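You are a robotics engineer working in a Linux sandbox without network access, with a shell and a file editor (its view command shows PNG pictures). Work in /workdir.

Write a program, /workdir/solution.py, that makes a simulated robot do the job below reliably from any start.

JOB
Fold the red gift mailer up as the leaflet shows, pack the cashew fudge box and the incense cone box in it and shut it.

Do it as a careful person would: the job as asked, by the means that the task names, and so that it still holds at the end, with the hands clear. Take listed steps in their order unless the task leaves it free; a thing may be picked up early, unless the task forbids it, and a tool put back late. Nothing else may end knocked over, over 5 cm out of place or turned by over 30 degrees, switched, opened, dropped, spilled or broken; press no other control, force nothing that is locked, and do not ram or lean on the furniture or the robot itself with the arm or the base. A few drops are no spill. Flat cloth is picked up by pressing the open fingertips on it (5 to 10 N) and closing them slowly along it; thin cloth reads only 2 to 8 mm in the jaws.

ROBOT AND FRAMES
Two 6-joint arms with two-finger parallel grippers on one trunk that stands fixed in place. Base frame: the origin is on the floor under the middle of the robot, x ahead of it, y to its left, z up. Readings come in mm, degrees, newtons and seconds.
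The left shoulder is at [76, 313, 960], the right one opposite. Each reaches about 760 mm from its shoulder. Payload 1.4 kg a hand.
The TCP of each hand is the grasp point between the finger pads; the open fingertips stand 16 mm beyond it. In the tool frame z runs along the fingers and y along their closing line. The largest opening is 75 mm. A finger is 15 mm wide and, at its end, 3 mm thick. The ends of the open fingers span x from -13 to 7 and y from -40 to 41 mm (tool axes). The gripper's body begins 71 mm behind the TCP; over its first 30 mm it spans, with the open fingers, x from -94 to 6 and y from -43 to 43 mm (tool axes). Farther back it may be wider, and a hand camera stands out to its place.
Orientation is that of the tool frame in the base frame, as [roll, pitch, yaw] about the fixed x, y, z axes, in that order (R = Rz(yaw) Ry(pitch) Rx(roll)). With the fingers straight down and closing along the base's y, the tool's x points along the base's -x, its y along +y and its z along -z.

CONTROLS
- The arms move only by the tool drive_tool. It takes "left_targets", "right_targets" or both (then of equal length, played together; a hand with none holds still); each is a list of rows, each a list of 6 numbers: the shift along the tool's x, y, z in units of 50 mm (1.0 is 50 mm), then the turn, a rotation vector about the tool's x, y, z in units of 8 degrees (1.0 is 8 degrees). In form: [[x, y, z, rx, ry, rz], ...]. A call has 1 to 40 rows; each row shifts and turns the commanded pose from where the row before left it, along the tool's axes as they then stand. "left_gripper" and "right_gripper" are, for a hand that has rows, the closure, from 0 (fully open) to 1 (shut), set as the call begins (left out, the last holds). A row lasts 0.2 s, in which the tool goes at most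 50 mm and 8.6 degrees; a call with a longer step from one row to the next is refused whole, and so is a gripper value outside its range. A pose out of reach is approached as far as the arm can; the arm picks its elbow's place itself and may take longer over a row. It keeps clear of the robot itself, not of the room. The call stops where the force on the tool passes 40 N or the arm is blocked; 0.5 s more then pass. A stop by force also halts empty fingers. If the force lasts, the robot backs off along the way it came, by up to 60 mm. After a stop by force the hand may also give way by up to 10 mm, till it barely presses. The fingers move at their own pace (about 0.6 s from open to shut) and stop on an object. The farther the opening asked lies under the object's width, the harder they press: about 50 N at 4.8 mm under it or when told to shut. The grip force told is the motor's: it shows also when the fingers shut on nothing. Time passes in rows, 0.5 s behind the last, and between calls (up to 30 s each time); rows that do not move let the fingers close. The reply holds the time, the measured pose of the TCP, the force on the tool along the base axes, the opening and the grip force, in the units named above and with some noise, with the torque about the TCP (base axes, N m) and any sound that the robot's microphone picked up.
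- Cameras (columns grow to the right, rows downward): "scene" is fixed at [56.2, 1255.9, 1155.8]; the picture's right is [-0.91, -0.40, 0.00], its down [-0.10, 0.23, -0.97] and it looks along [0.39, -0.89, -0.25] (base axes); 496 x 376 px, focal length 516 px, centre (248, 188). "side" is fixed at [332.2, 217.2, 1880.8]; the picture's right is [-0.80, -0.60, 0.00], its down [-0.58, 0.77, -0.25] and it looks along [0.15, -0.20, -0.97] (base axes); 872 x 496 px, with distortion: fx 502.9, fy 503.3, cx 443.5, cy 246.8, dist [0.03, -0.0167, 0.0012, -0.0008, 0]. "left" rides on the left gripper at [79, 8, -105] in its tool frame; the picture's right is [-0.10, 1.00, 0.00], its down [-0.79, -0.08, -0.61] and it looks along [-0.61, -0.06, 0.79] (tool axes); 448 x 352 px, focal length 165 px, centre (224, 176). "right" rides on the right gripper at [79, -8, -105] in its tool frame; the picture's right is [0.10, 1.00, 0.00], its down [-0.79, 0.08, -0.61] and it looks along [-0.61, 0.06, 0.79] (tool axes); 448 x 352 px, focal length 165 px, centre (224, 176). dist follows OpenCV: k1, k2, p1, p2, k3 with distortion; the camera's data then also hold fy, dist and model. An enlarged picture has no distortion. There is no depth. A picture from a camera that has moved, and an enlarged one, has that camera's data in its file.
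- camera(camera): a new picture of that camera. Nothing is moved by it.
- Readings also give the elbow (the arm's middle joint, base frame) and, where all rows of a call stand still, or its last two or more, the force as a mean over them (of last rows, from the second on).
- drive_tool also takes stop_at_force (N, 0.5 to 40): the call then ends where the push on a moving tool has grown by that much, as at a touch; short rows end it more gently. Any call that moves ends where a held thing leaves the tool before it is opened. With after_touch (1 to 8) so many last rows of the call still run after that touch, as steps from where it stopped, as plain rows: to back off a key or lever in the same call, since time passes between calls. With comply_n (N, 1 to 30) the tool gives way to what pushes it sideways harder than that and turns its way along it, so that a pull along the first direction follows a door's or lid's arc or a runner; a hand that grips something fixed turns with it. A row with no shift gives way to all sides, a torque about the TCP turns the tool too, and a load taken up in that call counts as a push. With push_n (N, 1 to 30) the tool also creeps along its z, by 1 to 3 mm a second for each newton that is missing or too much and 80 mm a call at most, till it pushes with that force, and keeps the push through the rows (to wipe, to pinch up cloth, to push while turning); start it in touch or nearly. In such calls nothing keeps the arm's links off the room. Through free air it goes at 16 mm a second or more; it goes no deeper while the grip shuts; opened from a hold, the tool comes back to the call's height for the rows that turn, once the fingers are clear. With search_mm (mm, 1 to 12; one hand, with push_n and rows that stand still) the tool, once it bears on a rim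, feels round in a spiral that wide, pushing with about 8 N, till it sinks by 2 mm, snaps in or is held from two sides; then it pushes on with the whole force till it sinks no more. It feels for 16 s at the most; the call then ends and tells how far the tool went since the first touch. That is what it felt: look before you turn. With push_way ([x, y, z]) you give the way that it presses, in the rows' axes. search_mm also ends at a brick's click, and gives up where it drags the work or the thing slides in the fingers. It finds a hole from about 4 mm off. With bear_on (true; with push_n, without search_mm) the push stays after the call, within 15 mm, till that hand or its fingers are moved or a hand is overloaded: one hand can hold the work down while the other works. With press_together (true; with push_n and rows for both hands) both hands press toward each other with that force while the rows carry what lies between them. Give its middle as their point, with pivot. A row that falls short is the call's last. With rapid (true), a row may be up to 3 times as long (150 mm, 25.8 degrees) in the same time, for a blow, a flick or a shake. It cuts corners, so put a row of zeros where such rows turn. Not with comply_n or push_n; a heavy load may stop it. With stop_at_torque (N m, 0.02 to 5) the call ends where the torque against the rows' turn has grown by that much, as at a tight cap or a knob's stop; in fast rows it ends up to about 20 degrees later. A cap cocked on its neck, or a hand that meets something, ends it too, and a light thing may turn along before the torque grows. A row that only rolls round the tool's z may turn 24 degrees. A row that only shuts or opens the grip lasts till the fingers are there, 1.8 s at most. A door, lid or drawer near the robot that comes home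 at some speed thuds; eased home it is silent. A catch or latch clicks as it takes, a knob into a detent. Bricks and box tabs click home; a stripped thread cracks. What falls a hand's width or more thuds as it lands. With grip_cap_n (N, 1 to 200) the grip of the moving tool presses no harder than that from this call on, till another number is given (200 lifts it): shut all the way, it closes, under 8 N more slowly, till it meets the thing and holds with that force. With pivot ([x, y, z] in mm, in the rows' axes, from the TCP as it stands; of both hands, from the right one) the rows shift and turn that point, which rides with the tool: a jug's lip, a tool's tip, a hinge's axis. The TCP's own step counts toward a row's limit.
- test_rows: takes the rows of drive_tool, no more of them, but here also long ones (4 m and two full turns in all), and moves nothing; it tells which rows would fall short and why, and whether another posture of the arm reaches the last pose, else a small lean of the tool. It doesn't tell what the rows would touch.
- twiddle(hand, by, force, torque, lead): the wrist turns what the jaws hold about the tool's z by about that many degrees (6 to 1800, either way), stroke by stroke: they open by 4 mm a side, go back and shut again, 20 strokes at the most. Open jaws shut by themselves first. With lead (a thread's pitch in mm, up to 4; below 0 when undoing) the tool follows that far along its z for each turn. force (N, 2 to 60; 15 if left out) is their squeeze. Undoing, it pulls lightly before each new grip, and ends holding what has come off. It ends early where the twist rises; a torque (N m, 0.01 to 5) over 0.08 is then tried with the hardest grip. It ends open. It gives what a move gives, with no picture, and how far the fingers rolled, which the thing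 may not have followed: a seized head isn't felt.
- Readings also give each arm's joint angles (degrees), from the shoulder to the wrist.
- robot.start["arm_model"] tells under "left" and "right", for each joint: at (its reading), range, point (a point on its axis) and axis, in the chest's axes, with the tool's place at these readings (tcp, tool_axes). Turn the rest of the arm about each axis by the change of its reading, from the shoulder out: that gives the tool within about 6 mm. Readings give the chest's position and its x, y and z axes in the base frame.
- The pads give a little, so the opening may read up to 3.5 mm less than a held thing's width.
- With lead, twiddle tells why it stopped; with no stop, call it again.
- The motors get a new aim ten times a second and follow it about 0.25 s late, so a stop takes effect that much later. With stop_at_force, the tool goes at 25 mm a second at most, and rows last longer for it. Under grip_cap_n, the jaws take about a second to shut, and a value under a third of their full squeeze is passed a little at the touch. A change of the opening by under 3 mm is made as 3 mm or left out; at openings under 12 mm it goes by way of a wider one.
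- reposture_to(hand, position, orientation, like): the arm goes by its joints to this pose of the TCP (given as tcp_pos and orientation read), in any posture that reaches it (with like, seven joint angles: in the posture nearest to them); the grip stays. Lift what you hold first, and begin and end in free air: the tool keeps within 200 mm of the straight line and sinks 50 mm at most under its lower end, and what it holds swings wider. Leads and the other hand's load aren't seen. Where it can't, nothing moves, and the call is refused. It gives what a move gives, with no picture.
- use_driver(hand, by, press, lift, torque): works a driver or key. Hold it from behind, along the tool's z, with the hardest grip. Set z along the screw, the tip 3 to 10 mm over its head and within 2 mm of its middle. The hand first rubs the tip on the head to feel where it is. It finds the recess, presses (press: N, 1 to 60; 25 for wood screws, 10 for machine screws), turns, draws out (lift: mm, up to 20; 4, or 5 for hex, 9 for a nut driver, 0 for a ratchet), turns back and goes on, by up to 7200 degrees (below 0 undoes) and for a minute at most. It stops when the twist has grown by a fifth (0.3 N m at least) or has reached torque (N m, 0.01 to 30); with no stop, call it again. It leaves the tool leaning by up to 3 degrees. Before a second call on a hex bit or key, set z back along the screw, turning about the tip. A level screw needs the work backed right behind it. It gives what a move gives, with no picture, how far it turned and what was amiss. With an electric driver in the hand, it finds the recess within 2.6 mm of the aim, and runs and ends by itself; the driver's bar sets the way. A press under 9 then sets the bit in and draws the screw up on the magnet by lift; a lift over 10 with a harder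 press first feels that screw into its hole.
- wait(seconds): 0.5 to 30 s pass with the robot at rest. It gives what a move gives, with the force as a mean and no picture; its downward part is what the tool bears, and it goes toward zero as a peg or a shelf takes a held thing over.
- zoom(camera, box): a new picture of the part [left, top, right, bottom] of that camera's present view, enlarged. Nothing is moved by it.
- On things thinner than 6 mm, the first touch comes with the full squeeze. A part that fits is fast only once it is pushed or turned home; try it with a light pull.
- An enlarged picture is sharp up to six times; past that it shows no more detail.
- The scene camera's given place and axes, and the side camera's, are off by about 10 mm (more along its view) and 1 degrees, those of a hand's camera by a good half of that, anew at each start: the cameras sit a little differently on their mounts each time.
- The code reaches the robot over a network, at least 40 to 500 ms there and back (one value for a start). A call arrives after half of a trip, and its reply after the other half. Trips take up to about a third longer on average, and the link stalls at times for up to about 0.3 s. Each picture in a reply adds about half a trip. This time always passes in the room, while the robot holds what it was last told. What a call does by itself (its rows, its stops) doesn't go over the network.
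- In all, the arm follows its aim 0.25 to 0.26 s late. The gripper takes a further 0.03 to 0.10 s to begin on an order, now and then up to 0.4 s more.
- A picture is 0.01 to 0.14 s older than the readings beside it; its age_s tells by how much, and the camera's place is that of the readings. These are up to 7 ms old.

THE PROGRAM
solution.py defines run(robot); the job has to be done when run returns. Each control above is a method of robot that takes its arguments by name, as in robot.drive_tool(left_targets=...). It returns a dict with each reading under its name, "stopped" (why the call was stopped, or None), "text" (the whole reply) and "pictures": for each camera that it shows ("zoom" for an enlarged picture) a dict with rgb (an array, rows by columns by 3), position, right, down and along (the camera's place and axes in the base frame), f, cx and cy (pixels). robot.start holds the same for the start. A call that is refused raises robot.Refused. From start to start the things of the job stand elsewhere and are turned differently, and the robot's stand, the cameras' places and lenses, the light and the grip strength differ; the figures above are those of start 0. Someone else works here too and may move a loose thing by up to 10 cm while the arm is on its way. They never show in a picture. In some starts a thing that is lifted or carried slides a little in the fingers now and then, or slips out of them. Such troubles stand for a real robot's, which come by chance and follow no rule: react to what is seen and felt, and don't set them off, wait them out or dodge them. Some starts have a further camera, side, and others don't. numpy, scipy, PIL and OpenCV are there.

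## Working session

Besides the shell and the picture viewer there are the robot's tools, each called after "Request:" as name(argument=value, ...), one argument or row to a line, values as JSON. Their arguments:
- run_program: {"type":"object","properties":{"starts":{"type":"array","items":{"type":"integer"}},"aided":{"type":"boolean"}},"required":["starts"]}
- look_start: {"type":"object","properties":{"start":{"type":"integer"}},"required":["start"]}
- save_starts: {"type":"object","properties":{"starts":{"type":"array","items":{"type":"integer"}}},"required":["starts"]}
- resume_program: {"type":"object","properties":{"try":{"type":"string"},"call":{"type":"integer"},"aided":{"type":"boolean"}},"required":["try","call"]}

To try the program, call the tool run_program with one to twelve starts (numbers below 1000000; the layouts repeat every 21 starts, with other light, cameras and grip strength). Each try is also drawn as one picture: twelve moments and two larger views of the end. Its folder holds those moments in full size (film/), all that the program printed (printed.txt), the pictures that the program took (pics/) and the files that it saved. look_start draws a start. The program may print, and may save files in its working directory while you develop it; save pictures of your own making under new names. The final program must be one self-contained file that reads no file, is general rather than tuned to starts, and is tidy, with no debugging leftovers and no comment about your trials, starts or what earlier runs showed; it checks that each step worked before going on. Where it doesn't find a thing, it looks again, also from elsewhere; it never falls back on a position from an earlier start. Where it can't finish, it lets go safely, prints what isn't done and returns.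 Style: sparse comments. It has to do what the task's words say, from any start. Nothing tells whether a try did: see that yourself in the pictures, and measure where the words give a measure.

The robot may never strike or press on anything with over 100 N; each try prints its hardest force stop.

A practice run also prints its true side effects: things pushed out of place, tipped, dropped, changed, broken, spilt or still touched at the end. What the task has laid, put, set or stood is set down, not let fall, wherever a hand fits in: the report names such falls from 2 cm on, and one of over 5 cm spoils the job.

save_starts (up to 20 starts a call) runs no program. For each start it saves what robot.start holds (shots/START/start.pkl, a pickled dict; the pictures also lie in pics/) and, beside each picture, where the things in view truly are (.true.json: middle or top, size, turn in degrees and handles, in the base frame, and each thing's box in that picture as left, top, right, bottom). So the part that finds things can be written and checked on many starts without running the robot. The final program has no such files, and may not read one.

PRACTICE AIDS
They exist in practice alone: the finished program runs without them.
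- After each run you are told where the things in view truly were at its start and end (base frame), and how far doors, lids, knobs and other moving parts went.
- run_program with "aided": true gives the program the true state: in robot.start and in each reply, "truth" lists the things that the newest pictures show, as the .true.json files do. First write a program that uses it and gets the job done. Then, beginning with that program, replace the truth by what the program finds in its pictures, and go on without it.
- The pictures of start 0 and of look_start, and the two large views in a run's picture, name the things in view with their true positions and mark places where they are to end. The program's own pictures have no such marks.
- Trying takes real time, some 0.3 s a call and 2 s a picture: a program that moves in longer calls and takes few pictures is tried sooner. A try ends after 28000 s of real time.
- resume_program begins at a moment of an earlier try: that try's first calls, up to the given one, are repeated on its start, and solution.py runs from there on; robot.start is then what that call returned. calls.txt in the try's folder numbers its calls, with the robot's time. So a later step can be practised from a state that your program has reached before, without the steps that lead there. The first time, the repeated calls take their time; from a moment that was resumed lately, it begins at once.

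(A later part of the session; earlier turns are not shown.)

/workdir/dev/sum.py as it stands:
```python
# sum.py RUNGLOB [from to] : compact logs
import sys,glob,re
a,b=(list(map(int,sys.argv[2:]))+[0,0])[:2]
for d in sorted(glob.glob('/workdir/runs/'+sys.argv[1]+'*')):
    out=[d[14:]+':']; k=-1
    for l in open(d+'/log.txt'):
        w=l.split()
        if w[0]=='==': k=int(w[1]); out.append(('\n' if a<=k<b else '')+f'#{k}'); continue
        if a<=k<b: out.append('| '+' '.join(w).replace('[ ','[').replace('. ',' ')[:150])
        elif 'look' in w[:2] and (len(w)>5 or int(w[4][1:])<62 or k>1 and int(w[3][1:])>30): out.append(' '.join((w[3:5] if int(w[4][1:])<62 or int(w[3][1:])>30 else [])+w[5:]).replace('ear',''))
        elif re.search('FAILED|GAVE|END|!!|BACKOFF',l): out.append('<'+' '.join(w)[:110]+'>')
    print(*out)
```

```bash
cd /workdir && ls src dev && wc -l src/*.py
```

```text
dev:
aid.py
aid0.py
base0.py
dry.py
dry_extra.py
ed.py
force.py
geo.py
hooks.py
kin0.py
last.sh
lay.py
lib.py
mk.py
mk2.py
model0.py
mont.py
opt.py
poses.pkl
snap.sh
sum.py
t_box.py
t_ear.py
t_fit.py
t_table.py
t_wing.py
tr.sh
x0.py
x1.py
y1.py
y2.py

src:
a_core.py
b_arm.py
c_shape.py
c_space.py
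d_sight.py
e_gauge.py
e_table.py
f_job.py
g_steps.py
  138 src/a_core.py
  270 src/b_arm.py
   81 src/c_shape.py
  132 src/c_space.py
  291 src/d_sight.py
  153 src/e_gauge.py
  167 src/e_table.py
  173 src/f_job.py
  548 src/g_steps.py
 1953 total
```

```bash
cd /workdir && python3 dev/sum.py 086 | cut -c1-260 | head -150
```

```text
086_start316: #0 #1 #2 F=17 #3 B=23 #4 B=93 BL=-34 BR=-34 #5 F=88 FL=-16 FR=-16 #6 F=90 B=79 BR=79 #7 F=90 B=81 FR=89 #8 F=90 B=82 BL=85 #9 F=90 B=82 FL=88 #10 F=90 B=81 outerR=42 VIS off12 #11 <!! 305 ['heard: click, click']> F=89 B=88 outerR=90 topR=81 inner
086_start317: #0 #1 #2 F=17 #3 B=23 #4 B=95 BL=-37 BR=-37 #5 d35 q86 F=87 FL=-11 FR=-11 #6 F=89 B=84 BR=79 #7 F=89 B=84 FR=85 #8 F=90 B=82 BL=85 #9 F=90 B=82 FL=88 #10 F=90 B=82 outerR=41 #11 <!! 314 ['heard: click, click']> F=90 B=88 outerR=90 topR=80 innerR=
086_start319: #0 #1 #2 F=17 #3 B=23 #4 B=96 BL=-40 BR=-40 #5 F=92 FL=-29 FR=-29 #6 F=90 B=80 BR=85 #7 F=90 B=82 FR=88 #8 F=90 B=87 BL=84 #9 F=90 B=87 FL=88 #10 F=90 B=87 outerR=41 #11 <326 FAILED lock the right wall: FORCED roll> <326 BACKOFF> <!! 328 ['right 
086_start320: #0 #1 #2 F=17 #3 B=23 #4 B=92 BL=-28 BR=-28 #5 F=89 FL=-18 FR=-18 #6 F=89 B=79 BR=83 #7 F=89 B=79 FR=87 #8 F=90 B=80 BL=82 #9 F=90 B=80 FL=88 #10 F=90 B=80 outerR=42 #11 <!! 357 ['heard: click, click']> F=90 B=88 outerR=90 topR=79 innerR=100 VIS 
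086_start321: #0 #1 #2 F=17 #3 B=23 #4 B=95 BL=-37 BR=-37 #5 F=91 FL=-28 FR=-28 #6 F=89 B=81 BR=86 #7 F=89 B=81 FR=87 #8 F=90 B=83 BL=86 #9 F=90 B=83 FL=87 #10 F=90 B=83 outerR=40 #11 <342 FAILED lock the right wall: FORCED roll> <342 BACKOFF> F=90 B=84 outerR
086_start323: #0 #1 #2 F=17 #3 B=23 #4 B=93 BL=-32 BR=-32 #5 F=89 FL=-18 FR=-18 #6 F=89 B=80 BR=87 #7 F=89 B=80 FR=84 VIS BL:-23/-32 FR:-4/84 <206 BACKOFF> F=89 B=80 FR=84 #8 F=90 B=83 BL=83 #9 F=90 B=83 FL=88 #10 F=90 B=83 outerR=40 #11 <!! 300 ['heard: click
086_start324: #0 #1 #2 F=18 #3 B=23 #4 B=95 BL=-38 BR=-38 #5 F=88 FL=-16 FR=-16 #6 F=90 B=83 BR=85 #7 F=90 B=83 FR=86 #8 F=89 B=86 BL=89 #9 F=89 B=86 FL=88 #10 F=90 B=86 outerR=41 #11 <!! 344 ['heard: click, click']> F=89 B=88 outerR=90 topR=80 innerR=99 VIS F
086_start325: #0 #1 #2 F=17 #3 B=22 #4 B=94 BL=-35 BR=-35 #5 F=88 FL=-16 FR=-16 #6 F=90 B=79 BR=74 #7 F=90 B=81 FR=86 VIS BL:-26/-35 #8 F=89 B=84 BL=84 #9 F=89 B=84 FL=88 #10 F=90 B=79 outerR=42 VIS off9 #11 F=90 B=83 outerR=51 topR=39 innerR=71 VIS topR:28/39
086_start328: #0 <48 FAILED find the blank: the right camera hardly sees the blank> <48 BACKOFF> <109 FAILED find the blank: the right camera hardly sees the blank> <109 BACKOFF> <181 FAILED find the blank: the right camera hardly sees the blank> <181 BACKOFF>
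086_start330: #0 #1 <53 FAILED lay the blank ready: no free way for the blank> <53 BACKOFF> <57 FAILED lay the blank ready: no free way for the blank> <57 BACKOFF> <61 FAILED lay the blank ready: no free way for the blank> <61 BACKOFF> <65 FAILED lay the blank
086_start331: #0 #1 #2 F=16 #3 B=23 #4 B=95 BL=-37 BR=-37 #5 F=88 FL=-16 FR=-16 #6 F=89 B=81 BR=84 #7 F=89 B=82 FR=88 #8 F=90 B=82 BL=84 #9 F=90 B=82 FL=89 #10 F=90 B=82 outerR=42 #11 <327 FAILED lock the right wall: FORCED roll> <327 BACKOFF> F=87 B=84 outerR
086_start333: #0 <49 FAILED find the blank: the blank has been moved> <49 BACKOFF> #1 #2 F=18 #3 B=23 #4 B=94 BL=-35 BR=-35 #5 F=88 FL=-16 FR=-16 #6 F=89 B=81 BR=80 #7 F=89 B=81 FR=85 VIS FR:-7/85 <297 BACKOFF> F=89 B=81 FR=85 #8 F=90 B=84 BL=82 #9 F=90 B=84 F
```

```bash
cd /workdir && cat src/a_core.py src/b_arm.py src/c_shape.py
```

```text
import contextlib
import copy
import re
from functools import partial

import cv2
import numpy as np
from scipy.ndimage import distance_transform_edt
from scipy.optimize import least_squares
from scipy.sparse.csgraph import dijkstra
from scipy.spatial import cKDTree
from scipy.spatial.transform import Rotation

HANDS = ("left", "right")
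EX, EY, EZ = np.eye(3)


class Failed(Exception):
    pass


# ---------------------------------------------------------------- geometry

def vec(*a):
    return np.array(a if len(a) > 1 else a[0], float)


def norm(v):
    return np.linalg.norm(v, axis=-1)


def unit(v):
    v = vec(v)
    return v / np.maximum(norm(v), 1e-9)[..., None]


def sind(a):
    return np.sin(np.radians(a))


def cosd(a):
    return np.cos(np.radians(a))


def atand(y, x):
    return np.degrees(np.arctan2(y, x))


def wrap(a):
    return (a + 180) % 360 - 180


def rot(v):
    return Rotation.from_rotvec(np.radians(v)).as_matrix()


def rotvec(R):
    return np.degrees(Rotation.from_matrix(R).as_rotvec())


def about(axis, a):
    """Turn by a (degrees, may be an array) about coordinate axis 0, 1 or 2."""
    a = np.asarray(a, float)
    i, j = (axis + 1) % 3, (axis + 2) % 3
    R = np.zeros(a.shape + (3, 3))
    R[..., axis, axis] = 1
    R[..., i, i] = R[..., j, j] = cosd(a)
    R[..., j, i] = sind(a)
    R[..., i, j] = -R[..., j, i]
    return R


def pose(R=np.eye(3), p=(0, 0, 0)):
    p = vec(p)
    T = np.zeros(np.broadcast_shapes(R.shape[:-2], p.shape[:-1]) + (4, 4))
    T[..., :3, :3], T[..., :3, 3], T[..., 3, 3] = R, p, 1
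    return T


def shift(*p):
    return pose(p=vec(*p))


def nudge(x):
    return pose(rot(x[3:6]), x[:3])


def flat_pose(x, y, yaw, z=0.0):
    return pose(about(2, yaw), (x, y, z))


def yaw_of(T):
    return atand(T[1, 0], T[0, 0])


def inv(T):
    R = np.swapaxes(T[..., :3, :3], -1, -2)
    return pose(R, -(R @ T[..., :3, 3:])[..., 0])


def carry(T, P):
    return vec(P) @ T[:3, :3].T + T[:3, 3]


def blend(S, T, f):
    R = S[:3, :3] @ rot(f * rotvec(S[:3, :3].T @ T[:3, :3]))
    return pose(R, S[:3, 3] + f * (T[:3, 3] - S[:3, 3]))


def facing(z, x):
    """Tool axes with the fingers along z and their straight edge toward x."""
    z = unit(z)
    x = unit(vec(x) - z * (z @ vec(x)))
    return np.c_[x, np.cross(z, x), z]



def lean(x, y, edge):
    """Tool axes: fingers down, their ends tilted toward x and y, their straight edge facing a bearing."""
    return rot((y, -x, 0)) @ about(2, edge) @ facing(-EZ, EX)


def apart(S, T):
    """How far the corners of a thing of the mailer's size lie apart between two places."""
    return norm(S[:3, 3] - T[:3, 3]) + 2 * norm(rotvec(S[:3, :3].T @ T[:3, :3]))


def climb(score, x, steps):
    """Pattern search for the highest score."""
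    best = score(x)
    for step in steps:
        for _ in range(8):
            tries = x + step * np.r_[np.eye(len(x)), -np.eye(len(x))]
            scores = [score(t) for t in tries]
            if max(scores) <= best:
                break
            x, best = tries[np.argmax(scores)], max(scores)
    return x, best

# -------------------------------------------------------------------- arms

JOINTS = [0, 1, 3, 4, 5, 6]
LOWEST = vec(-140, -60, 24, -85, 6, -114)
HIGHEST = vec(165, 112, 168, 85, 174, 114)
STIFFNESS = vec(1.4, 1.4, 1.4, 0.175, 0.175, 0.175)  # N m per degree
FLANGE = vec([[0, 0, 1], [0, 1, 0], [-1, 0, 0]])
WRIST = vec(-44, 0, -166.3)
TIP = vec(0, 0, 16)

# Error model of an arm: base pose, joint zeros, play, sag and camera mount.
ERROR_MEAN = np.r_[np.zeros(12), 0, .1, .05, .15, .12, .2, 0, .02, .02, .35, .35, 0, np.zeros(6)]
ERROR_SPREAD = np.r_[8, 8, 8, 1, 1.2, 1, .7, 1.2, 1.2, 2.5, 2.5, 2.5,
                     .15, .01, .01, .1, .1, .2, .001, .03, .03, .2, .2, .001, 7, 7, 9, .6, .6, .6]


class Arm:
    def __init__(self, name, model, chest):
        self.name = name
        self.side = 1 if name == "left" else -1
        self.root = vec(*model["point"][0][:2], model["point"][1][2]) + chest
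        self.error = ERROR_MEAN.copy()
        self.mount = np.eye(4)
        self.q = self.goal = self.sent = None
        self.way = np.zeros(6)
        self.bias = np.zeros(6)
        self.force = np.zeros(3)
        self.point = TIP
        self.opening = self.width = 75.0
        self.load = np.zeros((0, 4))
        self.adrift = True

    def chain(self, q):
        """Tool pose, joint points and joint axes of the ideal arm."""
        q = np.moveaxis(vec(q), -1, 0)
        R1 = about(2, -self.side * q[0])
        R2, R3, R4 = (R1 @ about(1, a) for a in (q[1], q[1] + q[2] - 90, q[1] + q[2] + q[3] - 90))
        R5 = R4 @ about(2, self.side * (q[4] - 90))
        R = R5 @ about(0, -self.side * q[5]) @ FLANGE
        shoulder = self.root + 20 * R1[..., 0]
        elbow = shoulder + 264 * R2[..., 2]
        cuff = elbow + R3 @ vec(245, 0, 60)
        wrist = cuff + 74 * R4[..., 0]
        points = np.stack([self.root + 0 * elbow, shoulder, elbow, cuff, wrist, wrist], -2)
        axes = np.stack([-self.side * R1[..., 2], R1[..., 1], R1[..., 1], R1[..., 1],
                         self.side * R4[..., 2], -self.side * R5[..., 0]], -2)
        return pose(R, wrist - R @ WRIST), points, axes

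    def solve(self, T):
        """Joint angles of the ideal arm; the elbow reads under its limit where T is too far."""
        R = T[..., :3, :3]
        w = T[..., :3, 3] + R @ WRIST - self.root
        turn = atand(w[..., 1], w[..., 0])
        L = about(2, -turn) @ R @ FLANGE.T
        pitch = atand(-L[..., 2, 0], L[..., 0, 0])
        swing = np.degrees(np.arcsin(np.clip(L[..., 1, 0], -1, 1)))
        roll = atand(-L[..., 1, 2], L[..., 1, 1])
        r = np.hypot(w[..., 0], w[..., 1]) - 20 - 74 * cosd(pitch)
        z = w[..., 2] + 74 * sind(pitch)
        fore = np.hypot(245, 60)
        c = (r * r + z * z - 264 ** 2 - fore ** 2) / (2 * 264 * fore)
        bend = np.degrees(np.arccos(np.clip(c, -1, 1)))
        q2 = atand(r, z) - atand(fore * sind(bend), 264 + fore * cosd(bend))
        q3 = bend + atand(60, 245)
        return np.stack([-self.side * turn, q2, q3 - 100 * np.maximum(c - 1, 0), pitch + 90 - q2 - q3,
                         90 + self.side * swing, -self.side * roll], -1)

    def weight(self, q):
        """Torque of gravity on each joint."""
        T, P, X = self.chain(q)
        P = np.moveaxis(P, -2, 0)
        hand = T[..., :3, 3] + T[..., :3, :3] @ vec(-42, 0, -92)
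        links = [(0, P[0]), (1.24, (P[1] + P[2]) / 2), (.85, (P[2] + P[3]) / 2),
                 (.46, (P[3] + 3 * P[4]) / 4), (.35, P[4]), (.55, hand)]
        arms = np.stack([sum(m * (c - P[i]) for m, c in links[i:]) for i in range(6)], -2)
        return 9.81e-3 * (X[..., 1] * arms[..., 0] - X[..., 0] * arms[..., 1])

    def slack(self, q, way, error):
        load = self.weight(q)
        play = np.tanh(load / 0.02)
        play[..., 0] = way
        return error[6:12] + error[12:18] * play + error[18:24] * load

    def footing(self, error):
        return shift(self.root) @ nudge(error[:6]) @ shift(-self.root)

    def model(self, q, way, error):
        return self.footing(error) @ self.chain(q + self.slack(q, way, error))[0]

    def tool(self, q=None):
        """Where the tool truly is at the motor angles q."""
        return self.model(self.q if q is None else q, 0, self.error)

    def angles(self, T):
        q = self.solve(inv(self.footing(self.error)) @ T)
        return q - self.slack(q - self.error[6:12], 0, self.error)

    def reach(self, poses):
        """Motor angles that put the working point at the poses; at a joint's limit the hand leans a little."""
        def miss(q, T):
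            D = inv(T) @ self.tool(q) @ shift(self.point)
            return np.r_[D[:3, 3], 0.3 * rotvec(D[:3, :3])]

        angles = self.angles(vec(poses) @ shift(-self.point))
        for q, T in zip(angles, poses):
            if room_in_joints(q).min() < 1:
                fit = least_squares(miss, np.clip(q, LOWEST + 2, HIGHEST - 2), args=(T,), bounds=(LOWEST + 1, HIGHEST - 1),
                                    ftol=1e-3)
                if norm(fit.fun) > 4.5:
                    raise Failed(f"a place is beyond the {self.name} arm's reach")
                q[:] = fit.x
        return angles

    def eye(self, q=None):
        return self.tool(q) @ self.mount @ nudge(self.error[24:])

    def at(self, point=None):
        return carry(self.tool(), self.point if point is None else point)

    def lever(self, q, point):
        """Motion of a tool point (m) per radian of each joint."""
        T, P, X = self.chain(q)
        return np.cross(X, carry(T, point) - P) / 1000

    def friction(self, q):
        return vec(.37, .45 + .115 * abs(self.weight(q)[1]), 1, .9, .8, .7)

    def command(self, q, force):
        """Motor aims that hold q against friction while the tool pushes with force."""
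        aim = q + self.way * self.friction(q) - vec(0, .25, 0, .1, 0, 0) + self.bias
        aim += self.lever(q, self.point) @ force / STIFFNESS
        return np.clip(aim, LOWEST - 2.5, HIGHEST + 2.5)

    def push(self):
        """Force that the tool exerts, from how far the three big joints trail their aims."""
        lag = (self.sent - self.q - self.way * self.friction(self.q) + vec(0, .25, 0, .1, 0, 0)) * STIFFNESS
        trust = 1 / (STIFFNESS * self.friction(self.q))
        return np.linalg.lstsq(self.lever(self.q, self.point) * trust[:, None], lag * trust, rcond=None)[0]


def room_in_joints(q):
    return np.minimum(q - LOWEST, HIGHEST - q)


class Body:
    """Moves both arms along true poses, making up for their friction and softness."""

    def __init__(self, robot):
        self.robot = robot
        start = robot.start
        self.arms = {h: Arm(h, start["arm_model"][h], np.round(start["chest position"])) for h in HANDS}
        self.left, self.right = self.arms.values()
        self.heard = ""
        self.read(start)
        for h, arm in self.arms.items():
            arm.goal = arm.sent = arm.q
            picture = start["pictures"][h]
            arm.mount = inv(arm.chain(arm.q)[0]) @ pose(facing(picture["along"], picture["right"]), picture["position"])

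    def other(self, arm):
        return self.right if arm is self.left else self.left

    def read(self, reply):
        for h, arm in self.arms.items():
            R = Rotation.from_euler("xyz", reply[h + "_orientation"], degrees=True).as_matrix()
            arm.q = arm.solve(pose(R, reply[h + "_tcp_pos"]))
            arm.width = reply[h + "_gripper_width"]
        self.reply = reply
        self.heard += reply["text"]

    def reposture(self, arm, q):
        T = arm.chain(q)[0]
        angles = Rotation.from_matrix(T[:3, :3]).as_euler("xyz", degrees=True)
        self.read(self.robot.reposture_to(hand=arm.name, position=T[:3, 3].tolist(), orientation=angles.tolist(),
                                          like=np.insert(q, 2, 0).tolist()))
        arm.sent, arm.adrift = q, False

    def anchor(self, arm):
        """Make the measured pose the commanded one, which is unknown after a stop or a shortfall."""
        with contextlib.suppress(self.robot.Refused):
            self.reposture(arm, arm.q)

    def rows(self, arm, plan, fade):
        rows = []
        for q, arm.force in plan:
            arm.way = np.clip(arm.way + (q - arm.goal) / 0.12, -1, 1)
            arm.bias *= np.exp(-np.abs(q - arm.goal) / fade)
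            aim = arm.command(q, arm.force)
            for parts in range(1, 40):
                T = arm.chain(np.linspace(arm.sent, aim, parts + 1))[0]
                D = inv(T[:-1]) @ T[1:]
                steps = np.c_[D[:, :3, 3] / 50, rotvec(D[:, :3, :3]) / 8]
                if norm(steps.reshape(-1, 3)).max() < 0.99:
                    break
            rows += steps.tolist()
            arm.goal, arm.sent = q, aim
        return rows

    def drive(self, arm, plan=(), rest=0, fade=3, **options):
        """plan: motor angles and force for each row; rest: rows that stand still after them."""
        stops = list(plan) + [plan[-1] if plan else (arm.goal, arm.force)] * max(rest, not plan)
        rows, other = self.rows(arm, stops, fade), self.other(arm)
        for i in range(0, len(rows), 40):
            self.read(self.robot.drive_tool(**options, **{
                arm.name + "_targets": rows[i:i + 40], arm.name + "_gripper": float(np.clip(1 - arm.opening / 75, 0, 1))}))
            short = vec(re.findall(r"short by ([\d.]+) mm and ([\d.]+) deg", self.reply["text"])).reshape(-1, 2)
            reason = self.reply["stopped"] or "falls short" * bool((short > (4.5, 12)).any())
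            if reason:
                for each in (arm, other):
                    each.sent, each.adrift = each.q, True
                if "left the tool" in reason and not len(arm.load):
                    if norm(other.force):
                        self.drive(other)
                    return self.drive(arm, plan[np.argmin([norm(q - arm.q) for q, _ in plan] + [np.inf]):], rest, fade, **options)
                for each in (arm, other):
                    self.anchor(each)
                    each.goal, each.way, each.force = each.q, np.zeros(6), np.zeros(3)
                raise Failed("an arm " + reason)
            arm.adrift |= short.size > 0
        if short.size and norm(arm.force) < 4:
            self.anchor(arm)

    def track(self, arm, way, step=12.0, turn=6.0):
        """Rows through poses of the arm's working point; each is T or (T, force)."""
        S, F = arm.tool(arm.goal) @ shift(arm.point), arm.force
        poses, forces = [], []
        for item in way:
            T, G = item if isinstance(item, tuple) else (item, np.zeros(3))
            n = int(np.ceil(max(norm(T[:3, 3] - S[:3, 3]) / step, norm(rotvec(S[:3, :3].T @ T[:3, :3])) / turn,
                                norm(G - F) / 2.5, 1)))
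            for f in np.arange(1, n + 1) / n:
                poses.append(blend(S, T, f))
                forces.append(F + f * (G - F))
            S, F = T, G
        return list(zip(arm.reach(poses), forces))

    def move(self, arm, *way, step=12.0, turn=6.0, rest=0):
        self.drive(arm, self.track(arm, way, step, turn), rest)

    def follow(self, arm, *way, most=3.0, step=8.0):
        """Move from stop to stop, adding up to the force most for what the arm has trailed."""
        for stop in way:
            self.drive(arm, self.track(arm, [stop], step), fade=25)
            limit = most * norm(arm.lever(arm.q, arm.point)) / STIFFNESS + 0.3
            arm.bias = np.clip(arm.bias + 0.6 * (arm.goal - arm.q), -limit, limit)

    def swing(self, arm, *stops):
        """Move by the joints through the stops, slowing down toward the last."""
        stops = vec([arm.goal, *stops])
        way = np.r_[0, np.abs(np.diff(stops, axis=0)).max(1).cumsum()]
        left = np.r_[0, 0.6, 2, 4.3, 7.4, np.arange(11.4, way[-1], 5)]
        rows = np.transpose([np.interp(way[-1] - left[left <= way[-1]][::-1], way, q) for q in stops.T])
        self.drive(arm, [(q, np.zeros(3)) for q in rows])

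    def settle(self, arm, within=1.2, tries=4):
        for _ in range(tries):
            if norm(arm.at() - carry(arm.tool(arm.goal), arm.point)) < within:
                return
            miss = arm.goal - arm.q
            off = np.abs(miss) * norm(arm.lever(arm.q, arm.point)) * 17.5 > within / 2
            back = off & (miss * arm.way < 0.9 * np.abs(miss))
            arm.bias = np.where(back, 0, arm.bias + 0.8 * np.clip(miss, -1, 1) * off)
            arm.way = np.where(off, np.sign(miss), arm.way)
            self.drive(arm)

    def grip(self, arm, opening, rest=3, **options):
        arm.opening = opening
        self.drive(arm, rest=rest, **options)



# ------------------------------------------------------------------ shapes

CARD = 3.0
SIDES = {"L": -1, "R": 1}
WALLS = {"F": -1, "B": 1}
LOCKED = {"outer": 90, "top": 81, "inner": 99, "earF": 90, "earB": 90}


def cut_blank():
    """Panels as (parent, hinge point, hinge axis, outline); x runs along the box and y toward the lid."""
    def mirrored(half):
        return half + [(-x, y) for x, y in half[::-1]]

    ear = [(100.5, 65.3), (154, 65.3), (157.8, 69), (157.8, 106.3), (133, 120.3), (100.5, 122.3)]
    wing = [(92.8, 127.6), (100.2, 128.3), (109.5, 131.9), (118.5, 138.7), (128.5, 149.3), (138.6, 164.1),
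            (146.3, 177.8), (146.3, 218.3), (92.8, 237.3)]
    cuts = {
        "base": (None, (0, 0), (1, 0), mirrored([(103.2, -61.5), (103.2, 61.5)])),
        "F": ("base", (0, -61.5), (-1, 0),
              mirrored([(3, -114.5), (8, -118), (10.5, -124.5), (100.5, -124.5), (100.5, -61.5)])),
        "B": ("base", (0, 61.5), (1, 0), mirrored([(100.5, 61.5), (100.5, 124.6)])),
        "lid": ("B", (0, 124.6), (1, 0), mirrored([(92.8, 124.6), (92.8, 244.1)])),
        "tuck": ("lid", (0, 244.1), (1, 0),
                 mirrored([(87.8, 244.1), (87.8, 279), (86.2, 287.4), (81.4, 294.4), (74.4, 299.2), (66, 300.8)]))}
    for n, s in SIDES.items():
        for name, parent, hinge, outline in (
                ("earF", "F", 99.9, vec(ear) * (1, -1)), ("earB", "B", 99.9, ear), ("wing", "lid", 92, wing),
                ("outer", "base", 103.2, [(103.2, -62), (166.3, -63), (166.3, 63), (103.2, 62)]),
                ("top", "outer" + n, 166.3, [(166.3, -59), (173.2, -58.7), (173.2, 58.7), (166.3, 59)]),
                ("inner", "top" + n, 173.2, [(173.2, -58.7), (234.8, -56), (234.8, 56), (173.2, 58.7)])):
            cuts[name + n] = (parent, (s * hinge, 0), (0, -s), vec(outline) * (s, 1))
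    panels = {}
    for name, (parent, hinge, axis, outline) in cuts.items():
        outline = vec(outline)
        outline = outline[::int(np.sign(cv2.contourArea(np.float32(outline), True)))]
        panels[name] = (parent, vec(*hinge, 0), vec(*axis, 0), np.c_[outline, np.zeros(len(outline))])
    return panels


PANELS = cut_blank()
CREASES = list(PANELS)[1:]


def panel_poses(folds, place=np.eye(4)):
    poses = {None: place @ shift(0, 0, CARD / 2)}
    for name, (parent, hinge, axis, _) in PANELS.items():
        R = about(int(axis[1] != 0), axis.sum() * folds.get(name, 0))
        poses[name] = poses[parent] @ pose(R, hinge - R @ hinge)
    return poses


def block(xs, ys, zs):
    return vec([(x, y, z) for x in xs for y in ys for z in zs])


def rod(a, b, radius):
    R = facing(b - a, (.3, .5, .8))
    ring = radius * about(2, np.arange(0, 360, 45))[:, :, 0] @ R.T
    return np.r_[a + ring, b + ring]


def hand_parts(opening):
    """Corners of the convex parts of a hand, in the tool's frame."""
    cuts = [(16, -7, 3), (-6, -25, 5.5), (-27, -50, 13), (-46, -96, 22), (-65, -96, 23)]
    parts = [np.concatenate([block((x, 7), (s * opening / 2, s * (opening / 2 + y)), [z]) for z, x, y in pair])
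             for s in (-1, 1) for pair in zip(cuts, cuts[1:])]
    return parts + [block((-95, 7), (-43, 43), (-60, -82)), block((-93, -70), (-15, 15), (-82, -104)),
                    block((-15, 70), (-12, 12), (-124, -110)), block((68, 102), (-20, 20), (-133, -96))]


def arm_parts(arm, q, opening):
    T = arm.tool(q)
    ideal, P, X = arm.chain(q)
    wrist = carry(T, WRIST)
    swivel = T[:3, :3] @ ideal[:3, :3].T @ X[4] * arm.side
    return [carry(T, part) for part in hand_parts(opening)] + [
        rod(carry(T, (-44, 0, -82)), carry(T, (-44, 0, -195)), 31), rod(wrist + 30 * swivel, wrist + 98 * swivel, 35),
        rod(wrist + 45 * swivel, P[3], 28), rod(P[3] - 36 * X[3], P[3] + 36 * X[3], 35),
        rod(P[3], P[2] + 60 * np.cross(unit(P[3] - P[2]), X[2]), 32), rod(P[2], P[1], 42)]
```

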